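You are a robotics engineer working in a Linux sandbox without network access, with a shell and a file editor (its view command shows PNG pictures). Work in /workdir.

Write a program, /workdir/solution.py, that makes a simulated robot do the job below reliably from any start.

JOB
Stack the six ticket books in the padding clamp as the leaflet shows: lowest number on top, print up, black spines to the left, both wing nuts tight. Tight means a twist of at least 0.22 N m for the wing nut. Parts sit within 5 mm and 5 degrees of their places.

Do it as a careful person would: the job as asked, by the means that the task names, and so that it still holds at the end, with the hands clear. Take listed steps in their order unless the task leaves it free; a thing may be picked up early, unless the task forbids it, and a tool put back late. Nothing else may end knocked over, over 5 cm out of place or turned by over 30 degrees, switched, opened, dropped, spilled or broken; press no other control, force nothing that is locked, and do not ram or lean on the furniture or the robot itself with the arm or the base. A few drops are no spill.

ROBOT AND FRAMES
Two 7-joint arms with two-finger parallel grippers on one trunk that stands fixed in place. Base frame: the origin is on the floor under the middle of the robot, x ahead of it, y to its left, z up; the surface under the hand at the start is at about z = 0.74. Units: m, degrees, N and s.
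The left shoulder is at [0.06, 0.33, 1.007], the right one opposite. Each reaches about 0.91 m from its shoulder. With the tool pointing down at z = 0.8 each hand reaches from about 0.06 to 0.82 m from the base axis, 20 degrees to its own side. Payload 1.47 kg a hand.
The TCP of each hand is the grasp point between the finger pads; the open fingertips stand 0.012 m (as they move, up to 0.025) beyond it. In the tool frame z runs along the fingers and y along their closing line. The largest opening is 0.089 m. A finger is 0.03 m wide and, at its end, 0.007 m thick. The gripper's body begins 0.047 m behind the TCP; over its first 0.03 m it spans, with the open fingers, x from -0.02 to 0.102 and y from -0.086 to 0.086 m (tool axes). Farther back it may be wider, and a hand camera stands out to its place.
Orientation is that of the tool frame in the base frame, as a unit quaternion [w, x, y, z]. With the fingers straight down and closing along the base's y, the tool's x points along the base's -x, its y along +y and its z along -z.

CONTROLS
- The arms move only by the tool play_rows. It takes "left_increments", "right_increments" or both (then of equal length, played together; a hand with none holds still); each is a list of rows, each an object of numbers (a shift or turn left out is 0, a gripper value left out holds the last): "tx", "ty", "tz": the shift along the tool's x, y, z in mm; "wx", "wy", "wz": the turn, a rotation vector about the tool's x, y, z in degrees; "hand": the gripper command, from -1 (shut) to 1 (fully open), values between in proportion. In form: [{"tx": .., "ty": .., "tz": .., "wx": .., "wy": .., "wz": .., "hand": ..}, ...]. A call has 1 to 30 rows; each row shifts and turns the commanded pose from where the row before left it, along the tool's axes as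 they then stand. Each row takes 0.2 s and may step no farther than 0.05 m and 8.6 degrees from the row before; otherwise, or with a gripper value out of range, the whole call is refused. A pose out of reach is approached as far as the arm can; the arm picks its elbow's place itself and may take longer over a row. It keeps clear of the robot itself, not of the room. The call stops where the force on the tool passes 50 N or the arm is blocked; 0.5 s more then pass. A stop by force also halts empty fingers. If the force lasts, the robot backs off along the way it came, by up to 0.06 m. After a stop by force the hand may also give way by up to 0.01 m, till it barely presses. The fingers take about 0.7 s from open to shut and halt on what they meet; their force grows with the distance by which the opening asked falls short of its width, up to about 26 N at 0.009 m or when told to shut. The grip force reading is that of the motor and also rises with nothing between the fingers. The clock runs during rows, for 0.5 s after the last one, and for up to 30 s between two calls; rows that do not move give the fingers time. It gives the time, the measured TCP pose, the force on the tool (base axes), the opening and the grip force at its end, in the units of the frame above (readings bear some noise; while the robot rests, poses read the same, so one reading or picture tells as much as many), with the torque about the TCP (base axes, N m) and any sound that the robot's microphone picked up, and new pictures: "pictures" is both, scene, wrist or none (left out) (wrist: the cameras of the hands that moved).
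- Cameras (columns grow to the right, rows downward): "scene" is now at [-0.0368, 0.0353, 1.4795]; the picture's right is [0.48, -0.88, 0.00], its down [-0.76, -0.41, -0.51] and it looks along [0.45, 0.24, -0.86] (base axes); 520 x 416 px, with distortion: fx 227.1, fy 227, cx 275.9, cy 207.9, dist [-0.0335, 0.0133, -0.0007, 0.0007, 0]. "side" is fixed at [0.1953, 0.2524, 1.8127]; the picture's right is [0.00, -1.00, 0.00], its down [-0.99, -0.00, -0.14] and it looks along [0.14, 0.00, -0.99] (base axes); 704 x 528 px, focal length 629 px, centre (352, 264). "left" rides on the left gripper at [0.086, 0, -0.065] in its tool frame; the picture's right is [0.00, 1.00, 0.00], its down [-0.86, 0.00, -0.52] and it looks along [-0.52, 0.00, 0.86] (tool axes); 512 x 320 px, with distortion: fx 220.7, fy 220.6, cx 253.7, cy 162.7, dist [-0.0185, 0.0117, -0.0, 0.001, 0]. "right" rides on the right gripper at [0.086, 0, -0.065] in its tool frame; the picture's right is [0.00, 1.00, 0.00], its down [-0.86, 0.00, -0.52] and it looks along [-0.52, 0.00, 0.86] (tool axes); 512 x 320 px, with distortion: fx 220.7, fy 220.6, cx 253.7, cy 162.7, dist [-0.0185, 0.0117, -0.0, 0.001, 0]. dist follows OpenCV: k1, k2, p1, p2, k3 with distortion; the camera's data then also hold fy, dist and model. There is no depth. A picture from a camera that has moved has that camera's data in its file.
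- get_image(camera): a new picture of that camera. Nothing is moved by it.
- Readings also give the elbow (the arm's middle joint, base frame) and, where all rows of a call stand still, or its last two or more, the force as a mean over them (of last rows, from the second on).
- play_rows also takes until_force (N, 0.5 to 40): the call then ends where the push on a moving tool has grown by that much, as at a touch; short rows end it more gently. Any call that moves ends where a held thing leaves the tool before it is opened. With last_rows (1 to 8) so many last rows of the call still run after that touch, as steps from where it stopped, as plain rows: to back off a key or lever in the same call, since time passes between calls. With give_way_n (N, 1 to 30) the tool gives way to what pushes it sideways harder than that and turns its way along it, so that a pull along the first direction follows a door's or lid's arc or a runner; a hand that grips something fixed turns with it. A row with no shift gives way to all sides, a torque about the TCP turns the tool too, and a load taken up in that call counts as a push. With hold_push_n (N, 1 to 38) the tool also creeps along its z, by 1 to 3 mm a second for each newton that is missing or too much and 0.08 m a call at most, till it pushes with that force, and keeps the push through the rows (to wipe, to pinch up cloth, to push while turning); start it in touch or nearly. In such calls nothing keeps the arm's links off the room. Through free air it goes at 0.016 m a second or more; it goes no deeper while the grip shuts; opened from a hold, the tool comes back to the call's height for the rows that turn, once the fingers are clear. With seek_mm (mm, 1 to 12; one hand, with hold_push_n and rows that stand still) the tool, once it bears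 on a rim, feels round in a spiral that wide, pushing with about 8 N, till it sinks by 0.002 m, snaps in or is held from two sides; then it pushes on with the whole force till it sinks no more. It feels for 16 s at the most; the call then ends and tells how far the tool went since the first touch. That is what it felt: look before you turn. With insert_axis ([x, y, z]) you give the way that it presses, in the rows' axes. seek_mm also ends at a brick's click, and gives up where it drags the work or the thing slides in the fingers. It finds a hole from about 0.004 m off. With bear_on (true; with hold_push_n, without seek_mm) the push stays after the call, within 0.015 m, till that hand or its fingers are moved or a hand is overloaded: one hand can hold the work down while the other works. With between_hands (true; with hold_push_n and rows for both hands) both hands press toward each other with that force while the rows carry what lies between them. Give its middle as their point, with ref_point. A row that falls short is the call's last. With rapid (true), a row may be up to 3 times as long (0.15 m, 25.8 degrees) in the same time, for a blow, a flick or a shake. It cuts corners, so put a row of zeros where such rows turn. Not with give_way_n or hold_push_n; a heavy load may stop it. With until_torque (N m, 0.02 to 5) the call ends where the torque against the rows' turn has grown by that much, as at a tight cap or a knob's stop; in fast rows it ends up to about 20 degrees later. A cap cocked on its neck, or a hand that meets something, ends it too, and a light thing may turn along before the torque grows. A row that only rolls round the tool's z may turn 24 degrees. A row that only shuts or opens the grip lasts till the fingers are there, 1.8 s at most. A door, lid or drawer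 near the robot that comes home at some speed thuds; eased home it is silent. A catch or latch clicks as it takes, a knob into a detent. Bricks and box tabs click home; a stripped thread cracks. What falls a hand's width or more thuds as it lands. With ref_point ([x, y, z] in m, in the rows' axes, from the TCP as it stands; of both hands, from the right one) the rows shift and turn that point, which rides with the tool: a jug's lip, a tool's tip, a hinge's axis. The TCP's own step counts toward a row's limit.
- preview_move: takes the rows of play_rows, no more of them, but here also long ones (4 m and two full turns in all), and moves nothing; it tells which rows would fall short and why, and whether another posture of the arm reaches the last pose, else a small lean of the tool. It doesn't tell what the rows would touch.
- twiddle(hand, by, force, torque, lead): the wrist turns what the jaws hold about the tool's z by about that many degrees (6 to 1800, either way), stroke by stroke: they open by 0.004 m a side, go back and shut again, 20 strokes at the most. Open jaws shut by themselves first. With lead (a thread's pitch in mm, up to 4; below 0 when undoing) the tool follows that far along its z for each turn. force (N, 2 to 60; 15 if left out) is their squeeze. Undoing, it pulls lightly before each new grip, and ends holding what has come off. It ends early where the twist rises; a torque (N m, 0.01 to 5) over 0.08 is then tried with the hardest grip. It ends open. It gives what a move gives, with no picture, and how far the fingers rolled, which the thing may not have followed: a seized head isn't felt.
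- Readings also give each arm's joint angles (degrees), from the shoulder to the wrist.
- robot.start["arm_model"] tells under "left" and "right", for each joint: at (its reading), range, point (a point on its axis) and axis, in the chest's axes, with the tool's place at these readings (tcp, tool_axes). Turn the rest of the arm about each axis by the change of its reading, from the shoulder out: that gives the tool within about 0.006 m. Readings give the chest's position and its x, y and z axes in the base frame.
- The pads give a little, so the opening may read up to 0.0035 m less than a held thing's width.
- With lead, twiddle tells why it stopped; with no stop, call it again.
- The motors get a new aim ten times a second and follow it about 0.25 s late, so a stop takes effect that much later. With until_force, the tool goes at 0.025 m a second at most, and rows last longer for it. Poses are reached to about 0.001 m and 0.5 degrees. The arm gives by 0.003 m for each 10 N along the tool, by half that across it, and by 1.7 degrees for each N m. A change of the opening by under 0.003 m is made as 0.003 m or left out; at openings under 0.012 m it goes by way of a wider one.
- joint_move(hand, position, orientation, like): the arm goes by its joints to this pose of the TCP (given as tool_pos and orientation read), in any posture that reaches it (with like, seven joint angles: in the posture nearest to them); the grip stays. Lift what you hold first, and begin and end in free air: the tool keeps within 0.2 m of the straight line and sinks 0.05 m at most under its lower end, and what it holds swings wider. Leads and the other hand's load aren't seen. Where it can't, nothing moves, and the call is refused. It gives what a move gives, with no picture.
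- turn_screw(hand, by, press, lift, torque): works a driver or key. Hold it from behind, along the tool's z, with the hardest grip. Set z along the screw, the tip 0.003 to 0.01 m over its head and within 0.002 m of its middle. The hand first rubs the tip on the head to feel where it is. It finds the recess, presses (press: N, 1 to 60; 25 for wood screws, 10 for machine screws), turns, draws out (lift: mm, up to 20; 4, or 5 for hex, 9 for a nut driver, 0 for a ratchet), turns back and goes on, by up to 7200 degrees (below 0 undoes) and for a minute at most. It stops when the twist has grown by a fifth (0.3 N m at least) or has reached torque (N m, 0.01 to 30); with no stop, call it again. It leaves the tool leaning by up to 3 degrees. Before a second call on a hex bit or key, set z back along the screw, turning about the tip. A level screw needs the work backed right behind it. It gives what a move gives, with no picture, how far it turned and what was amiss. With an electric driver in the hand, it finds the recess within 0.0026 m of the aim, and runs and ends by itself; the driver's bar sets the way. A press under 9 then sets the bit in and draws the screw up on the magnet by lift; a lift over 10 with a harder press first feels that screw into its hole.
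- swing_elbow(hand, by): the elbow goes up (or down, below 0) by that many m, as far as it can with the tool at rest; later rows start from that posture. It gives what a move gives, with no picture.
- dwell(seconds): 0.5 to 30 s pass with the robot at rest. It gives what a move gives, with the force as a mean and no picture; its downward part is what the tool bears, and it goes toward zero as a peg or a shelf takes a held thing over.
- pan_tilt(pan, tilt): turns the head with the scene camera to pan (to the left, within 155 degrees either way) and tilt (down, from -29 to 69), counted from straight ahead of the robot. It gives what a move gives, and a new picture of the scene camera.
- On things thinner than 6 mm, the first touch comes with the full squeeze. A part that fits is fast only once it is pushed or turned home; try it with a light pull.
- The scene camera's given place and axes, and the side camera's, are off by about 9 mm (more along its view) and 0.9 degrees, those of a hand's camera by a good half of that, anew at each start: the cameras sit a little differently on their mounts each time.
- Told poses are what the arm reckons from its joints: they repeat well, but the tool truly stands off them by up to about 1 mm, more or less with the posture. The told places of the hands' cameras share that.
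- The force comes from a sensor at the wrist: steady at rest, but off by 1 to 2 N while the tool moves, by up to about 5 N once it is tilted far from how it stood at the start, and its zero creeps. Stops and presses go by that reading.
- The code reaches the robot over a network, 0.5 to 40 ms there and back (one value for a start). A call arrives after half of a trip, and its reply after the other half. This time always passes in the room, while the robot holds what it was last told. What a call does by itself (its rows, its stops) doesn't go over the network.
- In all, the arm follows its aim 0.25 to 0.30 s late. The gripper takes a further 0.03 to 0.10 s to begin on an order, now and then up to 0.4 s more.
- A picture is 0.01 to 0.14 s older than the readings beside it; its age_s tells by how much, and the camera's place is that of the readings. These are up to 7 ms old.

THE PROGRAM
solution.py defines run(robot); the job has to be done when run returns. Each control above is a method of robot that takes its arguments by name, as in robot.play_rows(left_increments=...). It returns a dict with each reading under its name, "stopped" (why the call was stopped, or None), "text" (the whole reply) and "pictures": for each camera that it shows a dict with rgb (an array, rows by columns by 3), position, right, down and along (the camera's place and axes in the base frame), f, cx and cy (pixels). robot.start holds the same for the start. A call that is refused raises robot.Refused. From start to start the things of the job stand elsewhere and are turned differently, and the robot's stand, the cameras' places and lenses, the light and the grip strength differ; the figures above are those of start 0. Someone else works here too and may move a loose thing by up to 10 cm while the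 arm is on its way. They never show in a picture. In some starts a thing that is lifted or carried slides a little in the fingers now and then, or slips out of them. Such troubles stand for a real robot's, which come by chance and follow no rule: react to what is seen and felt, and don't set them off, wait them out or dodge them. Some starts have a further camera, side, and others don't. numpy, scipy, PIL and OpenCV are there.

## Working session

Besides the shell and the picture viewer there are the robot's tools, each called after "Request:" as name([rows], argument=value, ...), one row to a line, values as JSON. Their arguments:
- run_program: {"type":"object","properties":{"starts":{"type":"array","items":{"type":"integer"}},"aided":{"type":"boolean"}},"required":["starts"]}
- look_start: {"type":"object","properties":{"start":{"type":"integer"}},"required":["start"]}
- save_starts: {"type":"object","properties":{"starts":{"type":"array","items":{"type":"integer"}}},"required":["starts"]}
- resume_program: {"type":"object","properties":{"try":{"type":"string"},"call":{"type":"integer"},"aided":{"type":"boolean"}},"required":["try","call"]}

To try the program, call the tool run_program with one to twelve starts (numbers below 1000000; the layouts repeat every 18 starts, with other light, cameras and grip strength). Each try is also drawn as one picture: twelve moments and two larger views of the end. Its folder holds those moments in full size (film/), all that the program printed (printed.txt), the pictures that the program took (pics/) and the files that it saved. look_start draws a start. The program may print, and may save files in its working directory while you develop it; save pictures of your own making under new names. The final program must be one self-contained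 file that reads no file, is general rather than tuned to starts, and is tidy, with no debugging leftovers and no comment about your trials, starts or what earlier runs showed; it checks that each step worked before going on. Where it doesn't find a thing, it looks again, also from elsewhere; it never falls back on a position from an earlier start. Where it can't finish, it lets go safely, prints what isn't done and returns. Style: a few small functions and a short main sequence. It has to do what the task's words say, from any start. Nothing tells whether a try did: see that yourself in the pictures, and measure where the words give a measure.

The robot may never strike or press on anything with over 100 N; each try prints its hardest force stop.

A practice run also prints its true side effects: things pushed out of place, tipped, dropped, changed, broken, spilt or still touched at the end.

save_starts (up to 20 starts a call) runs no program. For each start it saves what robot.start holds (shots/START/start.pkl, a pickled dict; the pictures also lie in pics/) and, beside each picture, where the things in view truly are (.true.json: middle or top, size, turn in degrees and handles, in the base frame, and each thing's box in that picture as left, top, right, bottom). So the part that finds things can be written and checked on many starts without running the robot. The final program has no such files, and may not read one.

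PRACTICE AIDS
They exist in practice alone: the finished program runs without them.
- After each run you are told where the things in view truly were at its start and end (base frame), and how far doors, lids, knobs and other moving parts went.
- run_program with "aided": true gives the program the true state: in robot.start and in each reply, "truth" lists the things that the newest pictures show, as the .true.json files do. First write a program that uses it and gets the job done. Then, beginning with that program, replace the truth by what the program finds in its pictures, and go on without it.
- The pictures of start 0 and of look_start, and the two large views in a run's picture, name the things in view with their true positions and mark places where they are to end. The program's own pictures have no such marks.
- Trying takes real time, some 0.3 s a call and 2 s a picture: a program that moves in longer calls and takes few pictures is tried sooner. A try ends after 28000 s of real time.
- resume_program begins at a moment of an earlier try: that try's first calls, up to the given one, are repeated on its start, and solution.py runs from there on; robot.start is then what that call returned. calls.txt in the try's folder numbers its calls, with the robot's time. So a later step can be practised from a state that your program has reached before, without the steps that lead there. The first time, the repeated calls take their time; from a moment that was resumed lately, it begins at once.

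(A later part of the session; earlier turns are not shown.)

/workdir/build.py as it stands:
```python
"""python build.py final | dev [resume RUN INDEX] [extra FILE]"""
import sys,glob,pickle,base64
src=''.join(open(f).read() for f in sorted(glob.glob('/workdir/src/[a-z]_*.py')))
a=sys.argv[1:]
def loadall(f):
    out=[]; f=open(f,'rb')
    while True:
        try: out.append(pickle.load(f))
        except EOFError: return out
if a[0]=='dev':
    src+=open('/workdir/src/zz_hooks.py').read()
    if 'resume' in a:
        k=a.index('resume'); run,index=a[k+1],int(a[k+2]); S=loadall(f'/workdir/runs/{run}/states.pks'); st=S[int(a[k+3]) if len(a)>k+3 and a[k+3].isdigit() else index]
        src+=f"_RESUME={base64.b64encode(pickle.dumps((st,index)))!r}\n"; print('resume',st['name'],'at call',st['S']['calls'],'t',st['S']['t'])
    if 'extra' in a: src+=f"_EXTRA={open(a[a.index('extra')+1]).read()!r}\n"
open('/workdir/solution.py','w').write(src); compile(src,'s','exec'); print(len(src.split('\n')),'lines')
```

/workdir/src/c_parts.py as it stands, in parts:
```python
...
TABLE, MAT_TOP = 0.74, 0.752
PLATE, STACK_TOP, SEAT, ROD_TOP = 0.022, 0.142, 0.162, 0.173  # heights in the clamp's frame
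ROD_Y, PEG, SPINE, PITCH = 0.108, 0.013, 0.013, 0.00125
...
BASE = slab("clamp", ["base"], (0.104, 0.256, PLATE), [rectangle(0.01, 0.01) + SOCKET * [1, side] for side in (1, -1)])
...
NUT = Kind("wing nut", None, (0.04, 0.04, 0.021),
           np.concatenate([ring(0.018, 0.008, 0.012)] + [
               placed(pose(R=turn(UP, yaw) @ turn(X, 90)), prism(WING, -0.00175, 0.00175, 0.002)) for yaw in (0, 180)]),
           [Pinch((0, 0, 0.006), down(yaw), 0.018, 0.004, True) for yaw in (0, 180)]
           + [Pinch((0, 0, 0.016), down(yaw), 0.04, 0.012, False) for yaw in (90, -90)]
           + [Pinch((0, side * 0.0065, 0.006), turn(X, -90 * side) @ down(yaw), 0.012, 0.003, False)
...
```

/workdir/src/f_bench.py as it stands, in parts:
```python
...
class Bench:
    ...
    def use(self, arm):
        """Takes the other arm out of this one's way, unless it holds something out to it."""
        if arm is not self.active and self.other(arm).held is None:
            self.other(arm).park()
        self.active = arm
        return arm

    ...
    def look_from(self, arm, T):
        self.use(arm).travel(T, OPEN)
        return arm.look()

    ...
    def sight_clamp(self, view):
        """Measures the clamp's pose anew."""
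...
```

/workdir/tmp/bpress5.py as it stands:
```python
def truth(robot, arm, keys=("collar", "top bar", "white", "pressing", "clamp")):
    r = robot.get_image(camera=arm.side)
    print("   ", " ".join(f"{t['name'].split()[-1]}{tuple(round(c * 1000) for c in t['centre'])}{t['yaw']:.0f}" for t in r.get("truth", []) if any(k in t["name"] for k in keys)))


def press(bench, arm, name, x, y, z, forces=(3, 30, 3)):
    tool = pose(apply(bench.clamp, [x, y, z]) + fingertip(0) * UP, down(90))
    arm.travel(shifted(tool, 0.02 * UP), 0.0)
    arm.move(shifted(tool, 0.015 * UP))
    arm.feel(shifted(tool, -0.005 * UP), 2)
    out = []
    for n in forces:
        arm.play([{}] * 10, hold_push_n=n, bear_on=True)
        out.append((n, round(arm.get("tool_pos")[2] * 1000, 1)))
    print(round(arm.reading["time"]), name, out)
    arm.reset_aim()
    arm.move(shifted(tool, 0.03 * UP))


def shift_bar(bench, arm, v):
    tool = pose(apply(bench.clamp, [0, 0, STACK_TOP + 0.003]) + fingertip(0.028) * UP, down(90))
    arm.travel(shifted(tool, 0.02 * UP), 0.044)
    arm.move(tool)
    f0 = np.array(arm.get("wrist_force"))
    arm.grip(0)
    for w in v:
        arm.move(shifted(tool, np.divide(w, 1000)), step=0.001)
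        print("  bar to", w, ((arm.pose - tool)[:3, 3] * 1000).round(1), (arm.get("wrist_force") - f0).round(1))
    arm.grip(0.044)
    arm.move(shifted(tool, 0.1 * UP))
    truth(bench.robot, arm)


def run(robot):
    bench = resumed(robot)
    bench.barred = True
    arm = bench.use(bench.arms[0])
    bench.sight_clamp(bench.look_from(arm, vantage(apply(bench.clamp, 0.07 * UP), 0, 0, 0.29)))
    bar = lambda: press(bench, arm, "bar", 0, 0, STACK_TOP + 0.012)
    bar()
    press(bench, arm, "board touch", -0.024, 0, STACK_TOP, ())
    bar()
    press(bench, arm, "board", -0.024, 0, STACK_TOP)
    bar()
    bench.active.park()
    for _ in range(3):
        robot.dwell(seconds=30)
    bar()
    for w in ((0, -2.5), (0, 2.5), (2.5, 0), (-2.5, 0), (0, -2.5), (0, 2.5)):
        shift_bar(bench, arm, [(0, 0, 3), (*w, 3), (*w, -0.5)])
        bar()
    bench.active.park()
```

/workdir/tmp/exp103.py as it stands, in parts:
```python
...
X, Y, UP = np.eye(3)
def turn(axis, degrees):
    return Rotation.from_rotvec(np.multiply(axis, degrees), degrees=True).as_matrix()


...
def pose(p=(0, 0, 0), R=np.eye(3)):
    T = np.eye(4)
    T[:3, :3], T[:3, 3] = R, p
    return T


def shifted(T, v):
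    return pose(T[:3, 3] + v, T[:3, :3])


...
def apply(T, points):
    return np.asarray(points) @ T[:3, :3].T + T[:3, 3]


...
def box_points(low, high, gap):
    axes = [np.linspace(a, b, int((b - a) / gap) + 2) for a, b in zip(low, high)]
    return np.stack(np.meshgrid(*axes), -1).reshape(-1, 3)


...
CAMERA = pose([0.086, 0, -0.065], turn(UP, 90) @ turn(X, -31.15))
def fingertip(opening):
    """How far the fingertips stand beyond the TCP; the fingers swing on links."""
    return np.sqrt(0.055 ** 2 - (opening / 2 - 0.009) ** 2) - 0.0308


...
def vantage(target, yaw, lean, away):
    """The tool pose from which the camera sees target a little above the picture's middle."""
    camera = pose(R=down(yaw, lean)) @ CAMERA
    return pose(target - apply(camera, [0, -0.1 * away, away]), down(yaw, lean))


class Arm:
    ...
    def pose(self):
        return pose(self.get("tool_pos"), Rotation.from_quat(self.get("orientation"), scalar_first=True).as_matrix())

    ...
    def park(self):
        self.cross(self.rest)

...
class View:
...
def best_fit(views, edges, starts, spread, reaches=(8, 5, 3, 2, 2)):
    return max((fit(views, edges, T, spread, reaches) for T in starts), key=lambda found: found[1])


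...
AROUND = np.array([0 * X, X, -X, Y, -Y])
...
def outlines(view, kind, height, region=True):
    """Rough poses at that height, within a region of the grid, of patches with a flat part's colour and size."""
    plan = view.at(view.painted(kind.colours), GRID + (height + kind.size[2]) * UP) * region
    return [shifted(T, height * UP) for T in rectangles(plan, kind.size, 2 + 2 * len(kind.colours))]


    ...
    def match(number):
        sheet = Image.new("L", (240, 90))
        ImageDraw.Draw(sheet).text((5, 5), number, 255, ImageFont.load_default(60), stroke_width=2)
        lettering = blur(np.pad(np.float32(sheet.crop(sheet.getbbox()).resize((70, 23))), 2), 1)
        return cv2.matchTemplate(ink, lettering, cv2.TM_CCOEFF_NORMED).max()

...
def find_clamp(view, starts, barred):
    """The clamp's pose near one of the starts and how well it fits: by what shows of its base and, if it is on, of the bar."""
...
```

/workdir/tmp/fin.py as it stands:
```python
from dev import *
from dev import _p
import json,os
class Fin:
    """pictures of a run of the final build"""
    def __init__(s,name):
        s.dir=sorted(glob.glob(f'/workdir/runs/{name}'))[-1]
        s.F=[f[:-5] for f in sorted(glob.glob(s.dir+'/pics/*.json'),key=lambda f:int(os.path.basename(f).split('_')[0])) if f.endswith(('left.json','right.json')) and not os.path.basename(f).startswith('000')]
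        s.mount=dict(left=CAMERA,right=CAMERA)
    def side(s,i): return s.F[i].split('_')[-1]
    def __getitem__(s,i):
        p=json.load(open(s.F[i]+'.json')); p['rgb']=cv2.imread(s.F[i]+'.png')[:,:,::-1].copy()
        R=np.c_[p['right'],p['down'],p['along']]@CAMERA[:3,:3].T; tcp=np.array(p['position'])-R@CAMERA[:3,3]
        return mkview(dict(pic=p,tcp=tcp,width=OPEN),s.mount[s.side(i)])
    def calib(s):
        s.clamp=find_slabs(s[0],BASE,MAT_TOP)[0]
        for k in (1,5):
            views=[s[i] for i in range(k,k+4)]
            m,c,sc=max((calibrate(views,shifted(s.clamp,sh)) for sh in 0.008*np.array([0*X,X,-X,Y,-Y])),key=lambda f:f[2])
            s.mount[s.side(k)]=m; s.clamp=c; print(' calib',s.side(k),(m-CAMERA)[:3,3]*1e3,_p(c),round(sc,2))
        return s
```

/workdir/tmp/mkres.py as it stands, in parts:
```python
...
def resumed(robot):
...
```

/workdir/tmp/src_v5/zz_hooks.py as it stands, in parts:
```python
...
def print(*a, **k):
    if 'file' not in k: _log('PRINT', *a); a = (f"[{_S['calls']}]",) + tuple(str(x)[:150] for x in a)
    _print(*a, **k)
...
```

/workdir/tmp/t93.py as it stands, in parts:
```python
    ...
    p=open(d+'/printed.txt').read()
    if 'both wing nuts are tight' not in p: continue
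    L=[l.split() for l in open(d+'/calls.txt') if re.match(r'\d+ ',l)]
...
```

Request:
resume_program(try="047_start115", call=511, aided=true)

```text
start 115: the program ran to its end; ended at 1216 s after 149 calls; force stops 0; side effects: none; picture: runs/056_start115/film.png
truly, at the start (base frame, m): corner guide middle [0.523, 0.047, 0.819], turned -90.0 degrees; corner guide middle [0.523, -0.023, 0.819], turned -90.0 degrees; orange ticket book middle [0.282, 0.541, 0.76], turned -83.0 degrees; blue ticket book middle [0.372, 0.0, 0.76], turned -90.0 degrees; green ticket book middle [0.451, 0.48, 0.76], turned -90.0 degrees; pink ticket book middle [0.372, 0.48, 0.76], turned -90.0 degrees; yellow ticket book middle [0.294, 0.0, 0.76], turned -90.0 degrees; white ticket book middle [0.53, 0.48, 0.76], turned -90.0 degrees; pressing board middle [0.451, 0.0, 0.758], turned -90.0 degrees; pressing board middle [0.47, 0.24, 0.758], turned -90.0 degrees; top bar middle [0.531, 0.24, 0.758], turned -90.0 degrees; steel collar middle [0.472, 0.617, 0.756], turned 22.0 degrees; steel collar middle [0.258, 0.114, 0.756], turned -13.0 degrees; wing nut middle [0.364, 0.64, 0.756], turned 116.0 degrees; wing nut middle [0.352, -0.118, 0.763], turned 0.0 degrees; padding clamp base middle [0.367, 0.24, 0.839], turned -90.0 degrees
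truly, at the end (base frame, m): corner guide middle [0.388, 0.175, 0.823], turned -90.0 degrees; corner guide middle [0.388, 0.305, 0.823], turned -2.0 degrees; orange ticket book middle [0.365, 0.241, 0.794], turned -89.0 degrees; blue ticket book middle [0.365, 0.24, 0.81], turned -91.0 degrees; green ticket book middle [0.367, 0.24, 0.826], turned -90.0 degrees; pink ticket book middle [0.366, 0.239, 0.842], turned -90.0 degrees; yellow ticket book middle [0.366, 0.24, 0.858], turned -90.0 degrees; white ticket book middle [0.366, 0.24, 0.874], turned -90.0 degrees; pressing board middle [0.365, 0.241, 0.78], turned 91.0 degrees; pressing board middle [0.367, 0.241, 0.888], turned -90.0 degrees; top bar middle [0.367, 0.24, 0.9], turned -90.0 degrees; steel collar middle [0.367, 0.348, 0.91], turned 64.0 degrees; steel collar middle [0.367, 0.132, 0.91], turned 87.0 degrees; wing nut middle [0.367, 0.348, 0.93], turned 0.0 degrees; wing nut middle [0.367, 0.132, 0.93], turned 60.0 degrees; padding clamp base middle [0.367, 0.24, 0.839], turned -90.0 degrees
, 930.4), (30, 930.2), (3, 930.4)]
910 board touch []
924 bar [(3, 930.3), (30, 930.2), (3, 930.4)]
937 board [(3, 922.5), (30, 920.7), (3, 921.8)]
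951 bar [(3, 929.7), (30, 928.9), (3, 929.8)]
1064 bar [(3, 930.7), (30, 929.6), (3, 930.7)]
  bar to (0, 0, 3) [0.  0.4 1.9] [ 0.8 -0.5 -3.2]
  bar to (0, -2.5, 3) [-0.1 -1.5  2.3] [ 1.8  2.1 -3.2]
  bar to (0, -2.5, -0.5) [-0.1 -1.6  0.8] [0.3 3.9 0.6]
    book(365, 240, 874)-90 board(365, 241, 780)91 board(366, 241, 888)-90 bar(366, 239, 900)-90 collar(367, 347, 910)66 collar(367, 131, 910)86 base(367, 240, 839)-90
1088 bar [(3, 930.0), (30, 928.9), (3, 930.1)]
  bar to (0, 0, 3) [-0.1  0.2  1.9] [ 0.3  0.2 -2.9]
  bar to (0, 2.5, 3) [0.  1.5 2.6] [ 1.1 -2.7 -3.5]
  bar to (0, 2.5, -0.5) [0.5 1.5 0.4] [-0.3 -4.2 -0.6]
    book(366, 241, 874)-90 board(365, 241, 780)91 board(366, 241, 888)-90 bar(367, 241, 900)-90 collar(367, 349, 910)65 collar(368, 133, 910)87 base(367, 240, 839)-90
1112 bar [(3, 931.1), (30, 928.7), (3, 930.1)]
  bar to (0, 0, 3) [ 0.2 -0.6  2.8] [-0.2  0.1 -2.8]
  bar to (2.5, 0, 3) [1.7 0.6 1.9] [-1.2  0.  -2.7]
  bar to (2.5, 0, -0.5) [ 1.9 -0.1  0.3] [-4.4 -0.7 -2. ]
    book(365, 241, 874)-90 board(365, 241, 780)91 board(366, 241, 888)-90 bar(368, 241, 900)-90 collar(368, 348, 910)64 collar(368, 132, 910)86 base(367, 240, 839)-90
1138 bar [(3, 930.1), (30, 928.8), (3, 930.1)]
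  bar to (0, 0, 3) [0.3 0.2 2.1] [ 0.1  0.3 -2.7]
  bar to (-2.5, 0, 3) [-0.4 -0.3  3. ] [ 7.2 -1.3 -3.3]
  bar to (-2.5, 0, -0.5) [-0.6 -0.3  2.1] [8.4 0.2 0.1]
    book(365, 240, 874)-90 board(365, 241, 780)91 board(366, 241, 888)-90 bar(366, 240, 900)-90 collar(367, 348, 910)64 collar(367, 132, 910)86 base(367, 240, 839)-90
1163 bar [(3, 930.1), (30, 928.5), (3, 930.0)]
  bar to (0, 0, 3) [-0.2 -0.3  1.6] [ 1.3 -0.4 -2.4]
  bar to (0, -2.5, 3) [-0.1 -0.3  2.3] [ 1.   4.9 -4.3]
  bar to (0, -2.5, -0.5) [ 0.  -0.4  0.8] [-0.2  8.6  0.2]
    book(366, 240, 874)-90 board(365, 241, 780)91 board(367, 241, 888)-90 bar(367, 239, 900)-90 collar(367, 347, 910)65 collar(367, 131, 910)87 base(367, 240, 839)-90
1187 bar [(3, 931.0), (30, 930.7), (3, 930.7)]
  bar to (0, 0, 3) [0.  0.7 1.6] [ 1.1  0.3 -3. ]
  bar to (0, 2.5, 3) [0.1 1.4 2.7] [ 2.2 -2.1 -3.2]
  bar to (0, 2.5, -0.5) [-0.1  1.9  0.6] [ 0.9 -2.6 -0.2]
    book(366, 240, 874)-90 board(365, 241, 780)91 board(367, 241, 888)-90 bar(366, 241, 900)-90 collar(367, 349, 910)64 collar(367, 133, 910)87 base(367, 240, 839)-90
1211 bar [(3, 931.0), (30, 928.7), (3, 929.9)]
```

```bash
cd /workdir && cat runs/056_start115/printed.txt
```

```text
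905 bar [(3, 930.4), (30, 930.2), (3, 930.4)]
910 board touch []
924 bar [(3, 930.3), (30, 930.2), (3, 930.4)]
937 board [(3, 922.5), (30, 920.7), (3, 921.8)]
951 bar [(3, 929.7), (30, 928.9), (3, 929.8)]
1064 bar [(3, 930.7), (30, 929.6), (3, 930.7)]
  bar to (0, 0, 3) [0.  0.4 1.9] [ 0.8 -0.5 -3.2]
  bar to (0, -2.5, 3) [-0.1 -1.5  2.3] [ 1.8  2.1 -3.2]
  bar to (0, -2.5, -0.5) [-0.1 -1.6  0.8] [0.3 3.9 0.6]
    book(365, 240, 874)-90 board(365, 241, 780)91 board(366, 241, 888)-90 bar(366, 239, 900)-90 collar(367, 347, 910)66 collar(367, 131, 910)86 base(367, 240, 839)-90
1088 bar [(3, 930.0), (30, 928.9), (3, 930.1)]
  bar to (0, 0, 3) [-0.1  0.2  1.9] [ 0.3  0.2 -2.9]
  bar to (0, 2.5, 3) [0.  1.5 2.6] [ 1.1 -2.7 -3.5]
  bar to (0, 2.5, -0.5) [0.5 1.5 0.4] [-0.3 -4.2 -0.6]
    book(366, 241, 874)-90 board(365, 241, 780)91 board(366, 241, 888)-90 bar(367, 241, 900)-90 collar(367, 349, 910)65 collar(368, 133, 910)87 base(367, 240, 839)-90
1112 bar [(3, 931.1), (30, 928.7), (3, 930.1)]
  bar to (0, 0, 3) [ 0.2 -0.6  2.8] [-0.2  0.1 -2.8]
  bar to (2.5, 0, 3) [1.7 0.6 1.9] [-1.2  0.  -2.7]
  bar to (2.5, 0, -0.5) [ 1.9 -0.1  0.3] [-4.4 -0.7 -2. ]
    book(365, 241, 874)-90 board(365, 241, 780)91 board(366, 241, 888)-90 bar(368, 241, 900)-90 collar(368, 348, 910)64 collar(368, 132, 910)86 base(367, 240, 839)-90
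1138 bar [(3, 930.1), (30, 928.8), (3, 930.1)]
  bar to (0, 0, 3) [0.3 0.2 2.1] [ 0.1  0.3 -2.7]
  bar to (-2.5, 0, 3) [-0.4 -0.3  3. ] [ 7.2 -1.3 -3.3]
  bar to (-2.5, 0, -0.5) [-0.6 -0.3  2.1] [8.4 0.2 0.1]
    book(365, 240, 874)-90 board(365, 241, 780)91 board(366, 241, 888)-90 bar(366, 240, 900)-90 collar(367, 348, 910)64 collar(367, 132, 910)86 base(367, 240, 839)-90
1163 bar [(3, 930.1), (30, 928.5), (3, 930.0)]
  bar to (0, 0, 3) [-0.2 -0.3  1.6] [ 1.3 -0.4 -2.4]
  bar to (0, -2.5, 3) [-0.1 -0.3  2.3] [ 1.   4.9 -4.3]
  bar to (0, -2.5, -0.5) [ 0.  -0.4  0.8] [-0.2  8.6  0.2]
    book(366, 240, 874)-90 board(365, 241, 780)91 board(367, 241, 888)-90 bar(367, 239, 900)-90 collar(367, 347, 910)65 collar(367, 131, 910)87 base(367, 240, 839)-90
1187 bar [(3, 931.0), (30, 930.7), (3, 930.7)]
  bar to (0, 0, 3) [0.  0.7 1.6] [ 1.1  0.3 -3. ]
  bar to (0, 2.5, 3) [0.1 1.4 2.7] [ 2.2 -2.1 -3.2]
  bar to (0, 2.5, -0.5) [-0.1  1.9  0.6] [ 0.9 -2.6 -0.2]
    book(366, 240, 874)-90 board(365, 241, 780)91 board(367, 241, 888)-90 bar(366, 241, 900)-90 collar(367, 349, 910)64 collar(367, 133, 910)87 base(367, 240, 839)-90
1211 bar [(3, 931.0), (30, 928.7), (3, 929.9)]
```

```bash
cd /workdir && python - <<'EOF'
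s=open('tmp/bpress5.py').read()
s=s[:s.index('def run(robot)')]
s=s.replace("forces=(3, 30, 3)):","forces=(30, 3), opening=0.0):").replace("fingertip(0) * UP","fingertip(opening) * UP").replace("0.02 * UP), 0.0)","0.02 * UP), opening)")
s=s.replace("    truth(bench.robot, arm)\n","")
s+='''
def run(robot):
    bench = resumed(robot)
    bench.barred = True
    arm = bench.use(bench.arms[0])
    bench.sight_clamp(bench.look_from(arm, vantage(apply(bench.clamp, 0.07 * UP), 0, 0, 0.29)))
    bar = lambda: press(bench, arm, "bar", 0, 0, STACK_TOP + 0.012)
    straddle = lambda: press(bench, arm, "straddle", 0, 0, STACK_TOP, opening=0.035)
    drop = lambda: shift_bar(bench, arm, [(0, 0, 3)])
    straddle()
    bar()
    for remedy in (straddle, drop):
        for y in (-4, 4, -3, 3):
            shift_bar(bench, arm, [(0, 0, 3), (0, y, 3), (0, y, -1.5)])
            bar()
            remedy()
            bar()
        truth(robot, arm)
    for y in (-5, 5):
        shift_bar(bench, arm, [(0, 0, -1), (0, y, -1)])
        bar()
    truth(robot, arm)
    bench.active.park()
'''
open('tmp/bpress6.py','w').write(s)
EOF
python tmp/mkres.py 047_start115 tmp/bpress6.py
```

```text
1265 lines
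 calib left [-3.29 -2.55  9.29] (366.3 239.1 752.0 y-0.1 t0.0) 0.79
 calib right [-5.29  1.44  3.21] (366.6 239.4 752.0 y0.1 t0.0) 0.75
(411.2 241.7 740.0 y-0.0 t0.0) 0.7550625316773203
```

Request:
resume_program(try="047_start115", call=511, aided=true)

```text
start 115: the program ran to its end; ended at 1297 s after 257 calls; force stops 0; side effects: none; picture: runs/057_start115/film.png
truly, at the start (base frame, m): corner guide middle [0.523, 0.047, 0.819], turned -90.0 degrees; corner guide middle [0.523, -0.023, 0.819], turned -90.0 degrees; orange ticket book middle [0.282, 0.541, 0.76], turned -83.0 degrees; blue ticket book middle [0.372, 0.0, 0.76], turned -90.0 degrees; green ticket book middle [0.451, 0.48, 0.76], turned -90.0 degrees; pink ticket book middle [0.372, 0.48, 0.76], turned -90.0 degrees; yellow ticket book middle [0.294, 0.0, 0.76], turned -90.0 degrees; white ticket book middle [0.53, 0.48, 0.76], turned -90.0 degrees; pressing board middle [0.451, 0.0, 0.758], turned -90.0 degrees; pressing board middle [0.47, 0.24, 0.758], turned -90.0 degrees; top bar middle [0.531, 0.24, 0.758], turned -90.0 degrees; steel collar middle [0.472, 0.617, 0.756], turned 22.0 degrees; steel collar middle [0.258, 0.114, 0.756], turned -13.0 degrees; wing nut middle [0.364, 0.64, 0.756], turned 116.0 degrees; wing nut middle [0.352, -0.118, 0.763], turned 0.0 degrees; padding clamp base middle [0.367, 0.24, 0.839], turned -90.0 degrees
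truly, at the end (base frame, m): corner guide middle [0.39, 0.174, 0.824], turned -91.0 degrees; corner guide middle [0.391, 0.308, 0.824], turned 0.0 degrees; orange ticket book middle [0.366, 0.24, 0.794], turned -89.0 degrees; blue ticket book middle [0.367, 0.239, 0.81], turned -91.0 degrees; green ticket book middle [0.37, 0.238, 0.826], turned -90.0 degrees; pink ticket book middle [0.37, 0.238, 0.842], turned -91.0 degrees; yellow ticket book middle [0.372, 0.238, 0.858], turned -91.0 degrees; white ticket book middle [0.373, 0.238, 0.874], turned -92.0 degrees; pressing board middle [0.365, 0.24, 0.78], turned 91.0 degrees; pressing board middle [0.373, 0.238, 0.888], turned -91.0 degrees; top bar middle [0.367, 0.24, 0.9], turned -90.0 degrees; steel collar middle [0.366, 0.348, 0.91], turned 62.0 degrees; steel collar middle [0.368, 0.132, 0.909], turned 80.0 degrees; wing nut middle [0.366, 0.347, 0.93], turned 1.0 degrees; wing nut middle [0.368, 0.131, 0.93], turned 61.0 degrees; padding clamp base middle [0.367, 0.239, 0.839], turned -90.0 degrees
.3), (3, 918.0)]
1000 bar [(30, 928.1), (3, 929.4)]
  bar to (0, 0, 3) [0. 0. 2.] [ 1.  -0.2 -2.8]
  bar to (0, -3, 3) [ 0.  -0.4  1.9] [-0.2  7.  -2.7]
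  bar to (0, -3, -1.5) [ 0.2 -0.8  0.8] [-0.5 10.3  1.5]
1024 bar [(30, 930.6), (3, 931.3)]
1034 straddle [(30, 917.6), (3, 918.8)]
1045 bar [(30, 930.7), (3, 930.8)]
  bar to (0, 0, 3) [ 0.2 -0.3  2.3] [ 0.4 -0.2 -2.8]
  bar to (0, 3, 3) [0.1 1.6 2.8] [-0.7 -4.8 -2.9]
  bar to (0, 3, -1.5) [ 0.4  1.5 -0.1] [ 0.5 -5.2  0.6]
1067 bar [(30, 928.8), (3, 930.1)]
1078 straddle [(30, 917.1), (3, 918.4)]
1088 bar [(30, 928.8), (3, 930.2)]
    book(374, 237, 874)-92 board(365, 241, 780)91 board(373, 238, 888)-92 bar(368, 239, 900)-90 collar(367, 347, 910)63 collar(367, 131, 910)84 base(367, 240, 839)-90
  bar to (0, 0, 3) [ 0.3 -0.2  1.1] [ 2.7  0.4 -3.5]
  bar to (0, -4, 3) [ 0.2 -0.2  1.5] [ 4.9  8.7 -5.5]
  bar to (0, -4, -1.5) [-0.6 -1.   0.3] [ 1.4 17.2  0. ]
1111 bar [(30, 928.9), (3, 930.2)]
  bar to (0, 0, 3) [0.  0.  1.8] [-0.3  2.6 -3.2]
1130 bar [(30, 930.7), (3, 930.9)]
  bar to (0, 0, 3) [-0.3  0.   2.6] [ 0.4 -0.3 -3. ]
  bar to (0, 4, 3) [-0.1  1.6  3. ] [ 0.5 -5.6 -4. ]
  bar to (0, 4, -1.5) [0.9 1.6 0. ] [-1.1 -8.1 -0.3]
1153 bar [(30, 930.7), (3, 930.8)]
  bar to (0, 0, 3) [0.1 0.3 1.7] [ 0.5  0.  -2.7]
1171 bar [(30, 928.5), (3, 929.9)]
  bar to (0, 0, 3) [0.3 0.2 2.2] [-0.2 -0.4 -2.8]
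  bar to (0, -3, 3) [ 0.5 -0.9  2.5] [ 0.3  5.  -2.8]
  bar to (0, -3, -1.5) [ 0.5 -1.   0.4] [-0.8  6.6  3.2]
1194 bar [(30, 930.5), (3, 930.6)]
  bar to (0, 0, 3) [-0.6  0.   1.3] [-0.2  0.1 -2.9]
1212 bar [(30, 928.5), (3, 929.8)]
  bar to (0, 0, 3) [ 0.1 -0.4  1.9] [ 0.8  0.5 -3.4]
  bar to (0, 3, 3) [0.2 1.7 2.6] [ 2.1 -3.  -3.7]
  bar to (0, 3, -1.5) [0.3 1.8 0.5] [ 0.2 -4.1 -0.1]
1234 bar [(30, 930.5), (3, 930.8)]
  bar to (0, 0, 3) [-0.4 -0.2  2.3] [-0.1  0.3 -2.6]
1252 bar [(30, 928.4), (3, 929.7)]
    book(371, 238, 874)-92 board(365, 240, 780)91 board(371, 238, 888)-91 bar(367, 240, 900)-90 collar(366, 347, 910)62 collar(367, 131, 910)80 base(367, 239, 839)-90
  bar to (0, 0, -1) [ 0.   0.2 -0.3] [-0.1  0.1  2.4]
  bar to (0, -5, -1) [ 0.4 -1.5 -0.5] [0.3 8.2 3. ]
1272 bar [(30, 928.4), (3, 929.7)]
  bar to (0, 0, -1) [ 0.5  0.  -0.7] [-0.1  1.4  0.1]
  bar to (0, 5, -1) [ 0.1  1.7 -0.6] [ 1.7 -7.8  0.2]
1292 bar [(30, 928.3), (3, 929.7)]
    book(373, 238, 874)-92 board(365, 240, 780)91 board(373, 238, 888)-91 bar(367, 240, 900)-90 collar(366, 348, 910)62 collar(368, 132, 909)80 base(367, 239, 839)-90
```

```bash
cd /workdir && cat runs/057_start115/printed.txt
```

```text
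902 straddle [(30, 916.3), (3, 917.9)]
913 bar [(30, 930.0), (3, 930.2)]
  bar to (0, 0, 3) [-0.8 -0.1  2. ] [ 0.1  0.3 -3. ]
  bar to (0, -4, 3) [ 0.2 -1.8  2.1] [ 0.   8.2 -2.8]
  bar to (0, -4, -1.5) [ 0.3 -1.7  0.5] [0.5 9.3 0.1]
936 bar [(30, 930.2), (3, 930.3)]
946 straddle [(30, 917.0), (3, 917.9)]
956 bar [(30, 929.9), (3, 930.0)]
  bar to (0, 0, 3) [-0.2  0.3  2.7] [ 0.1 -0.3 -2.7]
  bar to (0, 4, 3) [-0.2  2.   2.4] [-0.7 -4.3 -3.5]
  bar to (0, 4, -1.5) [ 0.3  1.8 -0.2] [-0.3 -7.5  0.8]
979 bar [(30, 928.0), (3, 929.5)]
989 straddle [(30, 916.3), (3, 918.0)]
1000 bar [(30, 928.1), (3, 929.4)]
  bar to (0, 0, 3) [0. 0. 2.] [ 1.  -0.2 -2.8]
  bar to (0, -3, 3) [ 0.  -0.4  1.9] [-0.2  7.  -2.7]
  bar to (0, -3, -1.5) [ 0.2 -0.8  0.8] [-0.5 10.3  1.5]
1024 bar [(30, 930.6), (3, 931.3)]
1034 straddle [(30, 917.6), (3, 918.8)]
1045 bar [(30, 930.7), (3, 930.8)]
  bar to (0, 0, 3) [ 0.2 -0.3  2.3] [ 0.4 -0.2 -2.8]
  bar to (0, 3, 3) [0.1 1.6 2.8] [-0.7 -4.8 -2.9]
  bar to (0, 3, -1.5) [ 0.4  1.5 -0.1] [ 0.5 -5.2  0.6]
1067 bar [(30, 928.8), (3, 930.1)]
1078 straddle [(30, 917.1), (3, 918.4)]
1088 bar [(30, 928.8), (3, 930.2)]
    book(374, 237, 874)-92 board(365, 241, 780)91 board(373, 238, 888)-92 bar(368, 239, 900)-90 collar(367, 347, 910)63 collar(367, 131, 910)84 base(367, 240, 839)-90
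  bar to (0, 0, 3) [ 0.3 -0.2  1.1] [ 2.7  0.4 -3.5]
  bar to (0, -4, 3) [ 0.2 -0.2  1.5] [ 4.9  8.7 -5.5]
  bar to (0, -4, -1.5) [-0.6 -1.   0.3] [ 1.4 17.2  0. ]
1111 bar [(30, 928.9), (3, 930.2)]
  bar to (0, 0, 3) [0.  0.  1.8] [-0.3  2.6 -3.2]
1130 bar [(30, 930.7), (3, 930.9)]
  bar to (0, 0, 3) [-0.3  0.   2.6] [ 0.4 -0.3 -3. ]
  bar to (0, 4, 3) [-0.1  1.6  3. ] [ 0.5 -5.6 -4. ]
  bar to (0, 4, -1.5) [0.9 1.6 0. ] [-1.1 -8.1 -0.3]
1153 bar [(30, 930.7), (3, 930.8)]
  bar to (0, 0, 3) [0.1 0.3 1.7] [ 0.5  0.  -2.7]
1171 bar [(30, 928.5), (3, 929.9)]
  bar to (0, 0, 3) [0.3 0.2 2.2] [-0.2 -0.4 -2.8]
  bar to (0, -3, 3) [ 0.5 -0.9  2.5] [ 0.3  5.  -2.8]
  bar to (0, -3, -1.5) [ 0.5 -1.   0.4] [-0.8  6.6  3.2]
1194 bar [(30, 930.5), (3, 930.6)]
  bar to (0, 0, 3) [-0.6  0.   1.3] [-0.2  0.1 -2.9]
1212 bar [(30, 928.5), (3, 929.8)]
  bar to (0, 0, 3) [ 0.1 -0.4  1.9] [ 0.8  0.5 -3.4]
  bar to (0, 3, 3) [0.2 1.7 2.6] [ 2.1 -3.  -3.7]
  bar to (0, 3, -1.5) [0.3 1.8 0.5] [ 0.2 -4.1 -0.1]
1234 bar [(30, 930.5), (3, 930.8)]
  bar to (0, 0, 3) [-0.4 -0.2  2.3] [-0.1  0.3 -2.6]
1252 bar [(30, 928.4), (3, 929.7)]
    book(371, 238, 874)-92 board(365, 240, 780)91 board(371, 238, 888)-91 bar(367, 240, 900)-90 collar(366, 347, 910)62 collar(367, 131, 910)80 base(367, 239, 839)-90
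  bar to (0, 0, -1) [ 0.   0.2 -0.3] [-0.1  0.1  2.4]
  bar to (0, -5, -1) [ 0.4 -1.5 -0.5] [0.3 8.2 3. ]
1272 bar [(30, 928.4), (3, 929.7)]
  bar to (0, 0, -1) [ 0.5  0.  -0.7] [-0.1  1.4  0.1]
  bar to (0, 5, -1) [ 0.1  1.7 -0.6] [ 1.7 -7.8  0.2]
1292 bar [(30, 928.3), (3, 929.7)]
    book(373, 238, 874)-92 board(365, 240, 780)91 board(373, 238, 888)-91 bar(367, 240, 900)-90 collar(366, 348, 910)62 collar(368, 132, 909)80 base(367, 239, 839)-90
```

```bash
cd /workdir && cat tmp/fin.py; ls runs/047_start107/pics | tail -12; tail -30 runs/047_start107/calls.txt; nproc
```

```text
from dev import *
from dev import _p
import json,os
class Fin:
    """pictures of a run of the final build"""
    def __init__(s,name):
        s.dir=sorted(glob.glob(f'/workdir/runs/{name}'))[-1]
        s.F=[f[:-5] for f in sorted(glob.glob(s.dir+'/pics/*.json'),key=lambda f:int(os.path.basename(f).split('_')[0])) if f.endswith(('left.json','right.json')) and not os.path.basename(f).startswith('000')]
        s.mount=dict(left=CAMERA,right=CAMERA)
    def side(s,i): return s.F[i].split('_')[-1]
    def __getitem__(s,i):
        p=json.load(open(s.F[i]+'.json')); p['rgb']=cv2.imread(s.F[i]+'.png')[:,:,::-1].copy()
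        R=np.c_[p['right'],p['down'],p['along']]@CAMERA[:3,:3].T; tcp=np.array(p['position'])-R@CAMERA[:3,3]
        return mkview(dict(pic=p,tcp=tcp,width=OPEN),s.mount[s.side(i)])
    def calib(s):
        s.clamp=find_slabs(s[0],BASE,MAT_TOP)[0]
        for k in (1,5):
            views=[s[i] for i in range(k,k+4)]
            m,c,sc=max((calibrate(views,shifted(s.clamp,sh)) for sh in 0.008*np.array([0*X,X,-X,Y,-Y])),key=lambda f:f[2])
            s.mount[s.side(k)]=m; s.clamp=c; print(' calib',s.side(k),(m-CAMERA)[:3,3]*1e3,_p(c),round(sc,2))
        return s
816_left.json
816_left.png
818_left.json
818_left.png
821_left.json
821_left.png
835_left.json
835_left.png
837_left.json
837_left.png
840_left.json
840_left.png
757 1408.2 s play_rows
758 1409.8 s play_rows
759 1409.9 s get_image
760 1416.3 s play_rows
761 1417.3 s play_rows
762 1418.5 s play_rows
763 1419.8 s play_rows
764 1421.3 s play_rows
765 1422.3 s play_rows
766 1423.8 s play_rows
767 1424.8 s play_rows
768 1426.3 s play_rows
769 1427.5 s play_rows
770 1428.7 s play_rows
771 1431.3 s play_rows
772 1431.3 s get_image
773 1433.5 s play_rows
774 1433.5 s get_image
775 1436.1 s play_rows
776 1437.7 s play_rows
777 1437.7 s get_image
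778 1444.0 s play_rows
779 1445.0 s play_rows
780 1446.2 s play_rows
781 1447.6 s play_rows
782 1448.5 s play_rows
783 1449.7 s play_rows
784 1452.3 s play_rows
785 1453.7 s swing_elbow
786 1454.4 s play_rows
2
```

```bash
cd /workdir/tmp && cat > t94.py <<'EOF'
from fin import *
import sys,io,contextlib
from multiprocessing import Pool
def job(d):
    try:
        with contextlib.redirect_stdout(io.StringIO()):
            F=Fin(os.path.basename(d)).calib()
        n=len(F.F); out=[]
        for k in (n-6,n-3):
            view=F[k]
            starts=[shifted(T,0.008*w) for T in [F.clamp]+outlines(view,BASE,MAT_TOP) for w in AROUND]
            clamp,sc=find_clamp(view,starts,True)
            views=[F[k+1],F[k+2]]
            best=None
            for y in (ROD_Y,-ROD_Y):
                shifts = box_points([-0.005, -0.005, 0], [0.005, 0.005, 0.005], 0.003)
                st=[clamp@pose([0,y,SEAT])@pose(s,turn(UP,yaw)) for s in shifts for yaw in range(0,180,20)]
                r=best_fit(views,NUT.edges,st,(0.002,0.002,0.003,0.01,0.01,0.2),(5,3,2,2))
                if best is None or r[1]>best[1]: best=(*r,y)
            out.append(f"{'+' if best[2]>0 else '-'} {(best[0][2,3]-clamp[2,3]-SEAT)*1000:5.1f} ({best[1]:.2f})")
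        return os.path.basename(d)+'  '+'  '.join(sorted(out))
    except Exception as e:
        return os.path.basename(d)+' '+repr(e)
D=[d for d in sorted(glob.glob('/workdir/runs/03[7-9]_*')+glob.glob('/workdir/runs/047_*'),key=lambda d:(d[14:17],int(d.split('start')[1]))) if 'both wing nuts are tight' in open(d+'/printed.txt').read()]
with Pool(2) as p:
    for r in p.imap(job,D): print(r,flush=True)
EOF
OMP_NUM_THREADS=1 timeout 570 python t94.py
```

```text
037_start68  +   1.6 (0.75)  +  -0.8 (0.69)
037_start73  +  -1.3 (0.67)  -  -2.1 (0.69)
037_start74  +   0.9 (0.84)  +  -1.6 (0.69)
037_start75  +   5.1 (0.75)  +  -1.7 (0.65)
037_start76  -   0.8 (0.70)  -  -0.9 (0.65)
037_start77  -   0.6 (0.64)  -  -2.6 (0.64)
037_start78  +  -1.7 (0.79)  +  -2.3 (0.69)
037_start79  +  -2.3 (0.60)  -  -1.4 (0.66)
037_start80  +   0.9 (0.57)  +   1.0 (0.57)
037_start81  +   0.9 (0.74)  +  -1.3 (0.71)
037_start82  +  -3.1 (0.63)  -  -1.7 (0.58)
038_start83  +  -0.3 (0.78)  +  -1.9 (0.64)
038_start84  +   0.4 (0.71)  -   0.5 (0.70)
038_start85  +   0.2 (0.65)  +  -2.8 (0.74)
038_start86  +  -2.1 (0.65)  -  -2.5 (0.67)
038_start89  +  -1.8 (0.70)  -  -1.7 (0.75)
038_start90  +  -1.6 (0.67)  -  -2.2 (0.67)
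038_start91  +  -2.1 (0.83)  +  -2.2 (0.69)
038_start92  +  -2.8 (0.66)  -  -3.6 (0.69)
038_start93  +  -1.2 (0.70)  -  -1.3 (0.72)
038_start94  +  -0.3 (0.80)  +  -2.4 (0.68)
039_start87  +  -1.5 (0.64)  -  -2.4 (0.64)
039_start88  +  -2.2 (0.64)  -   0.4 (0.66)
039_start95  +  -2.0 (0.67)  +  -2.9 (0.69)
039_start96  +   2.8 (0.80)  +  -2.0 (0.73)
039_start97  +  -2.1 (0.60)  +  -2.1 (0.70)
039_start98  +  -1.0 (0.68)  +  -1.2 (0.60)
039_start99  +   1.7 (0.72)  -  -1.6 (0.71)
039_start101  +   0.9 (0.80)  +  -2.1 (0.69)
039_start102  +  -1.7 (0.70)  -  -1.9 (0.74)
039_start104  -   1.2 (0.70)  -  -0.4 (0.73)
047_start105  +   0.2 (0.74)  +  -2.7 (0.61)
047_start106  +  -0.3 (0.74)  +  -3.4 (0.70)
047_start107  +  -0.7 (0.78)  +  -2.0 (0.68)
047_start108  +  -2.9 (0.70)  -  -2.7 (0.69)
047_start109  -  -1.6 (0.76)  -  -2.6 (0.72)
047_start110  +  -2.8 (0.69)  -  -1.5 (0.70)
047_start111  +   0.2 (0.76)  -   2.2 (0.76)
047_start112  +  -2.6 (0.67)  -  -2.5 (0.68)
047_start113  +  -1.8 (0.88)  +  -2.6 (0.71)
047_start114  +  -2.7 (0.70)  -  -2.2 (0.70)
047_start115  +   1.4 (0.77)  -   3.2 (0.77)
047_start116  +  -1.4 (0.67)  -  -1.9 (0.68)
```

```bash
cd /workdir/tmp && cat > t94.py <<'EOF'
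from fin import *
import sys,io,contextlib
from multiprocessing import Pool
def job(d):
    try:
        with contextlib.redirect_stdout(io.StringIO()):
            F=Fin(os.path.basename(d)).calib()
        n=len(F.F); out=[]
        for k in (n-9,n-6,n-3):
            views=[F[k+1],F[k+2]]
            seat=np.mean([apply(v.tool@CAMERA,[0,-0.018,0.18]) for v in views],0); seat[2]=MAT_TOP+SEAT
            shifts = box_points([-0.005, -0.005, 0], [0.005, 0.005, 0.005], 0.003)
            st=[pose(seat)@pose(s,turn(UP,yaw)) for s in shifts for yaw in range(0,180,20)]
            r=best_fit(views,NUT.edges,st,(0.002,0.002,0.003,0.01,0.01,0.2),(5,3,2,2))
            out.append(f"y{seat[1]:6.3f} {(r[0][2,3]-seat[2])*1000:5.1f} ({r[1]:.2f})")
        return f"{os.path.basename(d):14}"+'  '.join(out)
    except Exception as e:
        return os.path.basename(d)+' '+repr(e)
pats=sys.argv[1:] or ['03[7-9]_*','047_*']
D=[d for d in sorted((d for p in pats for d in glob.glob('/workdir/runs/'+p)),key=lambda d:(d[14:17],int(d.split('start')[1]))) if 'both wing nuts are tight' in open(d+'/printed.txt').read()]
with Pool(2) as p:
    for r in p.imap(job,D): print(r,flush=True)
EOF
OMP_NUM_THREADS=1 timeout 570 python t94.py
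```

```text
037_start68   y 0.083   2.2 (0.72)  y 0.299  -0.1 (0.69)  y 0.083   2.6 (0.74)
037_start73   y 0.247  -2.3 (0.63)  y 0.248  -1.4 (0.66)  y 0.032  -2.2 (0.70)
037_start74   y 0.245  -1.6 (0.67)  y 0.030   0.1 (0.68)  y 0.246  -1.5 (0.68)
037_start75   y 0.298  -2.4 (0.66)  y 0.083  -2.7 (0.69)  y 0.299  -1.8 (0.66)
037_start76   y-0.016  -0.7 (0.66)  y 0.199  -2.8 (0.65)  y-0.017  -0.9 (0.66)
037_start77   y 0.132  -0.6 (0.59)  y 0.347  -2.7 (0.65)  y 0.131  -2.5 (0.64)
037_start78   y 0.082  -2.1 (0.64)  y 0.298  -2.3 (0.68)  y 0.082  -2.6 (0.68)
037_start79   y 0.133  -1.2 (0.65)  y 0.349  -1.3 (0.60)  y 0.133  -1.6 (0.66)
037_start80   y 0.348   1.9 (0.50)  y 0.132  -0.4 (0.51)  y 0.347   1.0 (0.58)
037_start81   y 0.299  -2.7 (0.67)  y 0.083  -1.9 (0.71)  y 0.299  -1.4 (0.70)
037_start82   y 0.300  -2.7 (0.66)  y 0.084  -3.4 (0.66)  y 0.300  -2.9 (0.62)
038_start83   y 0.348  -1.4 (0.63)  y 0.132  -2.6 (0.71)  y 0.348  -1.9 (0.64)
038_start84   y 0.400   0.4 (0.72)  y 0.184   0.5 (0.70)  y 0.400   0.4 (0.71)
038_start85   y 0.399   1.5 (0.68)  y 0.182   1.4 (0.69)  y 0.399   0.2 (0.65)
038_start86   y 0.083  -1.7 (0.66)  y 0.299  -2.2 (0.65)  y 0.083  -2.6 (0.67)
038_start89   y-0.018  -1.7 (0.73)  y 0.198  -1.9 (0.70)  y-0.018  -1.8 (0.75)
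038_start90   y 0.132  -1.0 (0.69)  y 0.348  -1.6 (0.68)  y 0.132  -2.2 (0.67)
038_start91   y 0.032  -0.3 (0.74)  y 0.248  -2.2 (0.69)  y 0.032  -1.8 (0.72)
038_start92   y 0.030  -3.1 (0.70)  y 0.247  -3.3 (0.66)  y 0.031  -3.5 (0.70)
038_start93   y 0.299  -2.6 (0.69)  y 0.082  -1.1 (0.72)  y 0.298  -1.3 (0.70)
038_start94   y-0.017   0.5 (0.69)  y 0.199  -2.4 (0.68)  y-0.017   0.8 (0.71)
039_start87   y 0.083  -1.8 (0.67)  y 0.299  -1.3 (0.62)  y 0.083  -2.1 (0.63)
039_start88   y 0.133   0.7 (0.65)  y 0.349  -2.3 (0.63)  y 0.133   0.3 (0.67)
039_start95   y 0.350  -1.4 (0.65)  y 0.134  -1.9 (0.68)  y 0.350  -1.6 (0.60)
039_start96   y 0.298  -0.5 (0.69)  y 0.082  -1.5 (0.73)  y 0.298  -2.3 (0.72)
039_start97   y 0.132  -1.0 (0.68)  y 0.348  -2.7 (0.60)  y 0.132  -2.2 (0.68)
039_start98   y 0.133  -1.7 (0.65)  y 0.348  -1.7 (0.60)  y 0.132  -2.5 (0.62)
039_start99   y 0.297   1.9 (0.75)  y 0.081  -1.8 (0.72)  y 0.297   1.6 (0.72)
039_start101  y 0.348  -0.4 (0.68)  y 0.132  -2.0 (0.71)  y 0.348  -2.1 (0.68)
039_start102  y 0.399  -1.2 (0.72)  y 0.183  -2.0 (0.74)  y 0.399  -1.7 (0.70)
039_start104  y 0.081   1.3 (0.69)  y 0.297  -2.5 (0.65)  y 0.081   1.3 (0.70)
047_start105  y 0.299  -2.9 (0.65)  y 0.083  -2.2 (0.64)  y 0.299  -2.5 (0.61)
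047_start106  y 0.348  -2.8 (0.69)  y 0.132  -2.0 (0.72)  y 0.348  -3.3 (0.69)
047_start107  y 0.198  -0.8 (0.67)  y-0.018   1.3 (0.66)  y 0.198  -1.7 (0.69)
047_start108  y 0.347  -1.5 (0.67)  y 0.131  -2.7 (0.69)  y 0.347  -2.9 (0.71)
047_start109  y 0.248  -2.6 (0.66)  y 0.032  -2.5 (0.73)  y 0.248  -2.5 (0.65)
047_start110  y 0.249  -1.7 (0.69)  y 0.033  -1.5 (0.70)  y 0.249  -1.6 (0.67)
047_start111  y 0.082  -0.8 (0.74)  y 0.298  -1.1 (0.69)  y 0.082  -2.3 (0.68)
047_start112  y 0.198  -2.3 (0.69)  y-0.018  -2.1 (0.68)  y 0.198  -2.2 (0.67)
047_start113  y 0.131  -2.1 (0.74)  y 0.347  -2.6 (0.71)  y 0.131  -2.1 (0.70)
047_start114  y 0.299  -2.6 (0.71)  y 0.083  -2.2 (0.70)  y 0.298  -2.8 (0.70)
047_start115  y 0.348   3.2 (0.66)  y 0.131   3.3 (0.77)  y 0.348   1.4 (0.77)
047_start116  y 0.349  -1.0 (0.66)  y 0.133  -1.8 (0.67)  y 0.348  -1.8 (0.67)
```

```bash
cd /workdir
cat > tmp/t95.py <<'EOF'
import glob,re,os,sys
for d in ['runs/'+a for a in sys.argv[1:]]:
    L=[l.split() for l in open(d+'/calls.txt') if re.match(r'\d+ ',l)]
    t=[float(l[1]) for l in L]; n=[l[3] for l in L]
    dt=[0]+[b-a for a,b in zip(t,t[1:])]
    k=[i for i in range(2,len(L)-2) if n[i]=='play_rows' and dt[i]>5.5 and n[i-1]==n[i-2]=='play_rows' and 0.8<dt[i-1]<1.8 and dt[i-2]<2.9 and n[i+1]=='play_rows' and dt[i+1]<1.7 and t[i]>t[-1]-800]
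    g=[i for i in range(k[0]) if n[i]=='get_image']
    print(d, 'before tighten', L[g[-4]][0], t[g[-4]], 'strokes at', [L[i][0] for i in k])
EOF
python tmp/t95.py 047_start115 047_start116 047_start107 039_start88 038_start94 039_start104 039_start99 037_start68 038_start84 038_start85
python - <<'EOF'
s=open('/workdir/tmp/bpress6.py').read()
s=s[:s.index('def run(robot)')]
s+='''
def run(robot):
    bench = resumed(robot)
    bench.barred = True
    arm = bench.use(bench.arms[0])
    bench.sight_clamp(bench.look_from(arm, vantage(apply(bench.clamp, 0.07 * UP), 0, 0, 0.29)))
    truth(robot, arm, ("collar", "top bar", "white", "pressing", "clamp", "nut"))
    for y in (0.062, -0.062, 0):
        press(bench, arm, f"bar {y}", 0, y, STACK_TOP + 0.012, (3, 20, 3))
    truth(robot, arm)
    bench.active.park()
'''
open('/workdir/tmp/bpress7.py','w').write(s)
EOF
python tmp/mkres.py 047_start107 tmp/bpress7.py
```

```text
runs/047_start115 before tighten 511 885.4 strokes at ['528', '533', '538', '543', '548', '561', '567', '572', '577', '582', '587', '600', '605', '610', '641', '646']
runs/047_start116 before tighten 575 1028.5 strokes at ['587', '593', '598', '603', '608', '613', '632', '637', '642', '647', '652', '665', '670', '675', '680', '692', '697', '702', '715', '727', '740', '752', '779']
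runs/047_start107 before tighten 565 1015.4 strokes at ['582', '587', '592', '597', '602', '621', '626', '631', '636', '641', '654', '659', '664', '669', '674', '679', '692', '697', '702', '745']
runs/039_start88 before tighten 489 878.9 strokes at ['501', '507', '512', '517', '522', '527', '546', '551', '556', '561', '566', '579', '584', '589', '594', '599', '611', '616', '659']
runs/038_start94 before tighten 610 1122.1 strokes at ['627', '632', '637', '642', '647', '660', '666', '671', '676', '681', '686', '699', '704', '709', '714', '727', '732', '745', '750', '802']
runs/039_start104 before tighten 474 835.6 strokes at ['486', '491', '496', '501', '506', '511', '524', '530', '535', '540', '545', '550', '563', '568', '573', '578', '591', '596', '609', '614', '669']
runs/039_start99 before tighten 540 964.4 strokes at ['557', '562', '567', '572', '577', '590', '596', '601', '606', '611', '616', '629', '634', '639', '670', '675', '680', '685', '690', '716']
runs/037_start68 before tighten 478 806.9 strokes at ['490', '495', '500', '505', '510', '515', '528', '534', '539', '544', '549', '554', '567', '572', '577', '582', '587', '600', '605', '651', '677']
runs/038_start84 before tighten 742 1264.0 strokes at ['759', '764', '769', '774', '779', '796', '801', '806', '811', '816', '829', '834', '839', '865', '870', '903']
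runs/038_start85 before tighten 474 822.9 strokes at ['486', '492', '497', '502', '507', '512', '529', '534', '539', '544', '549', '562', '567', '579', '584', '620']
1265 lines
 calib left [-0.72 -1.97  8.98] (417.5 89.8 752.0 y0.1 t0.0) 0.8
 calib right [ 4.54 -3.9  -5.41] (416.3 90.4 752.0 y0.1 t0.0) 0.81
(462.4 88.9 740.0 y0.0 t0.0) 0.7678724540348972
```

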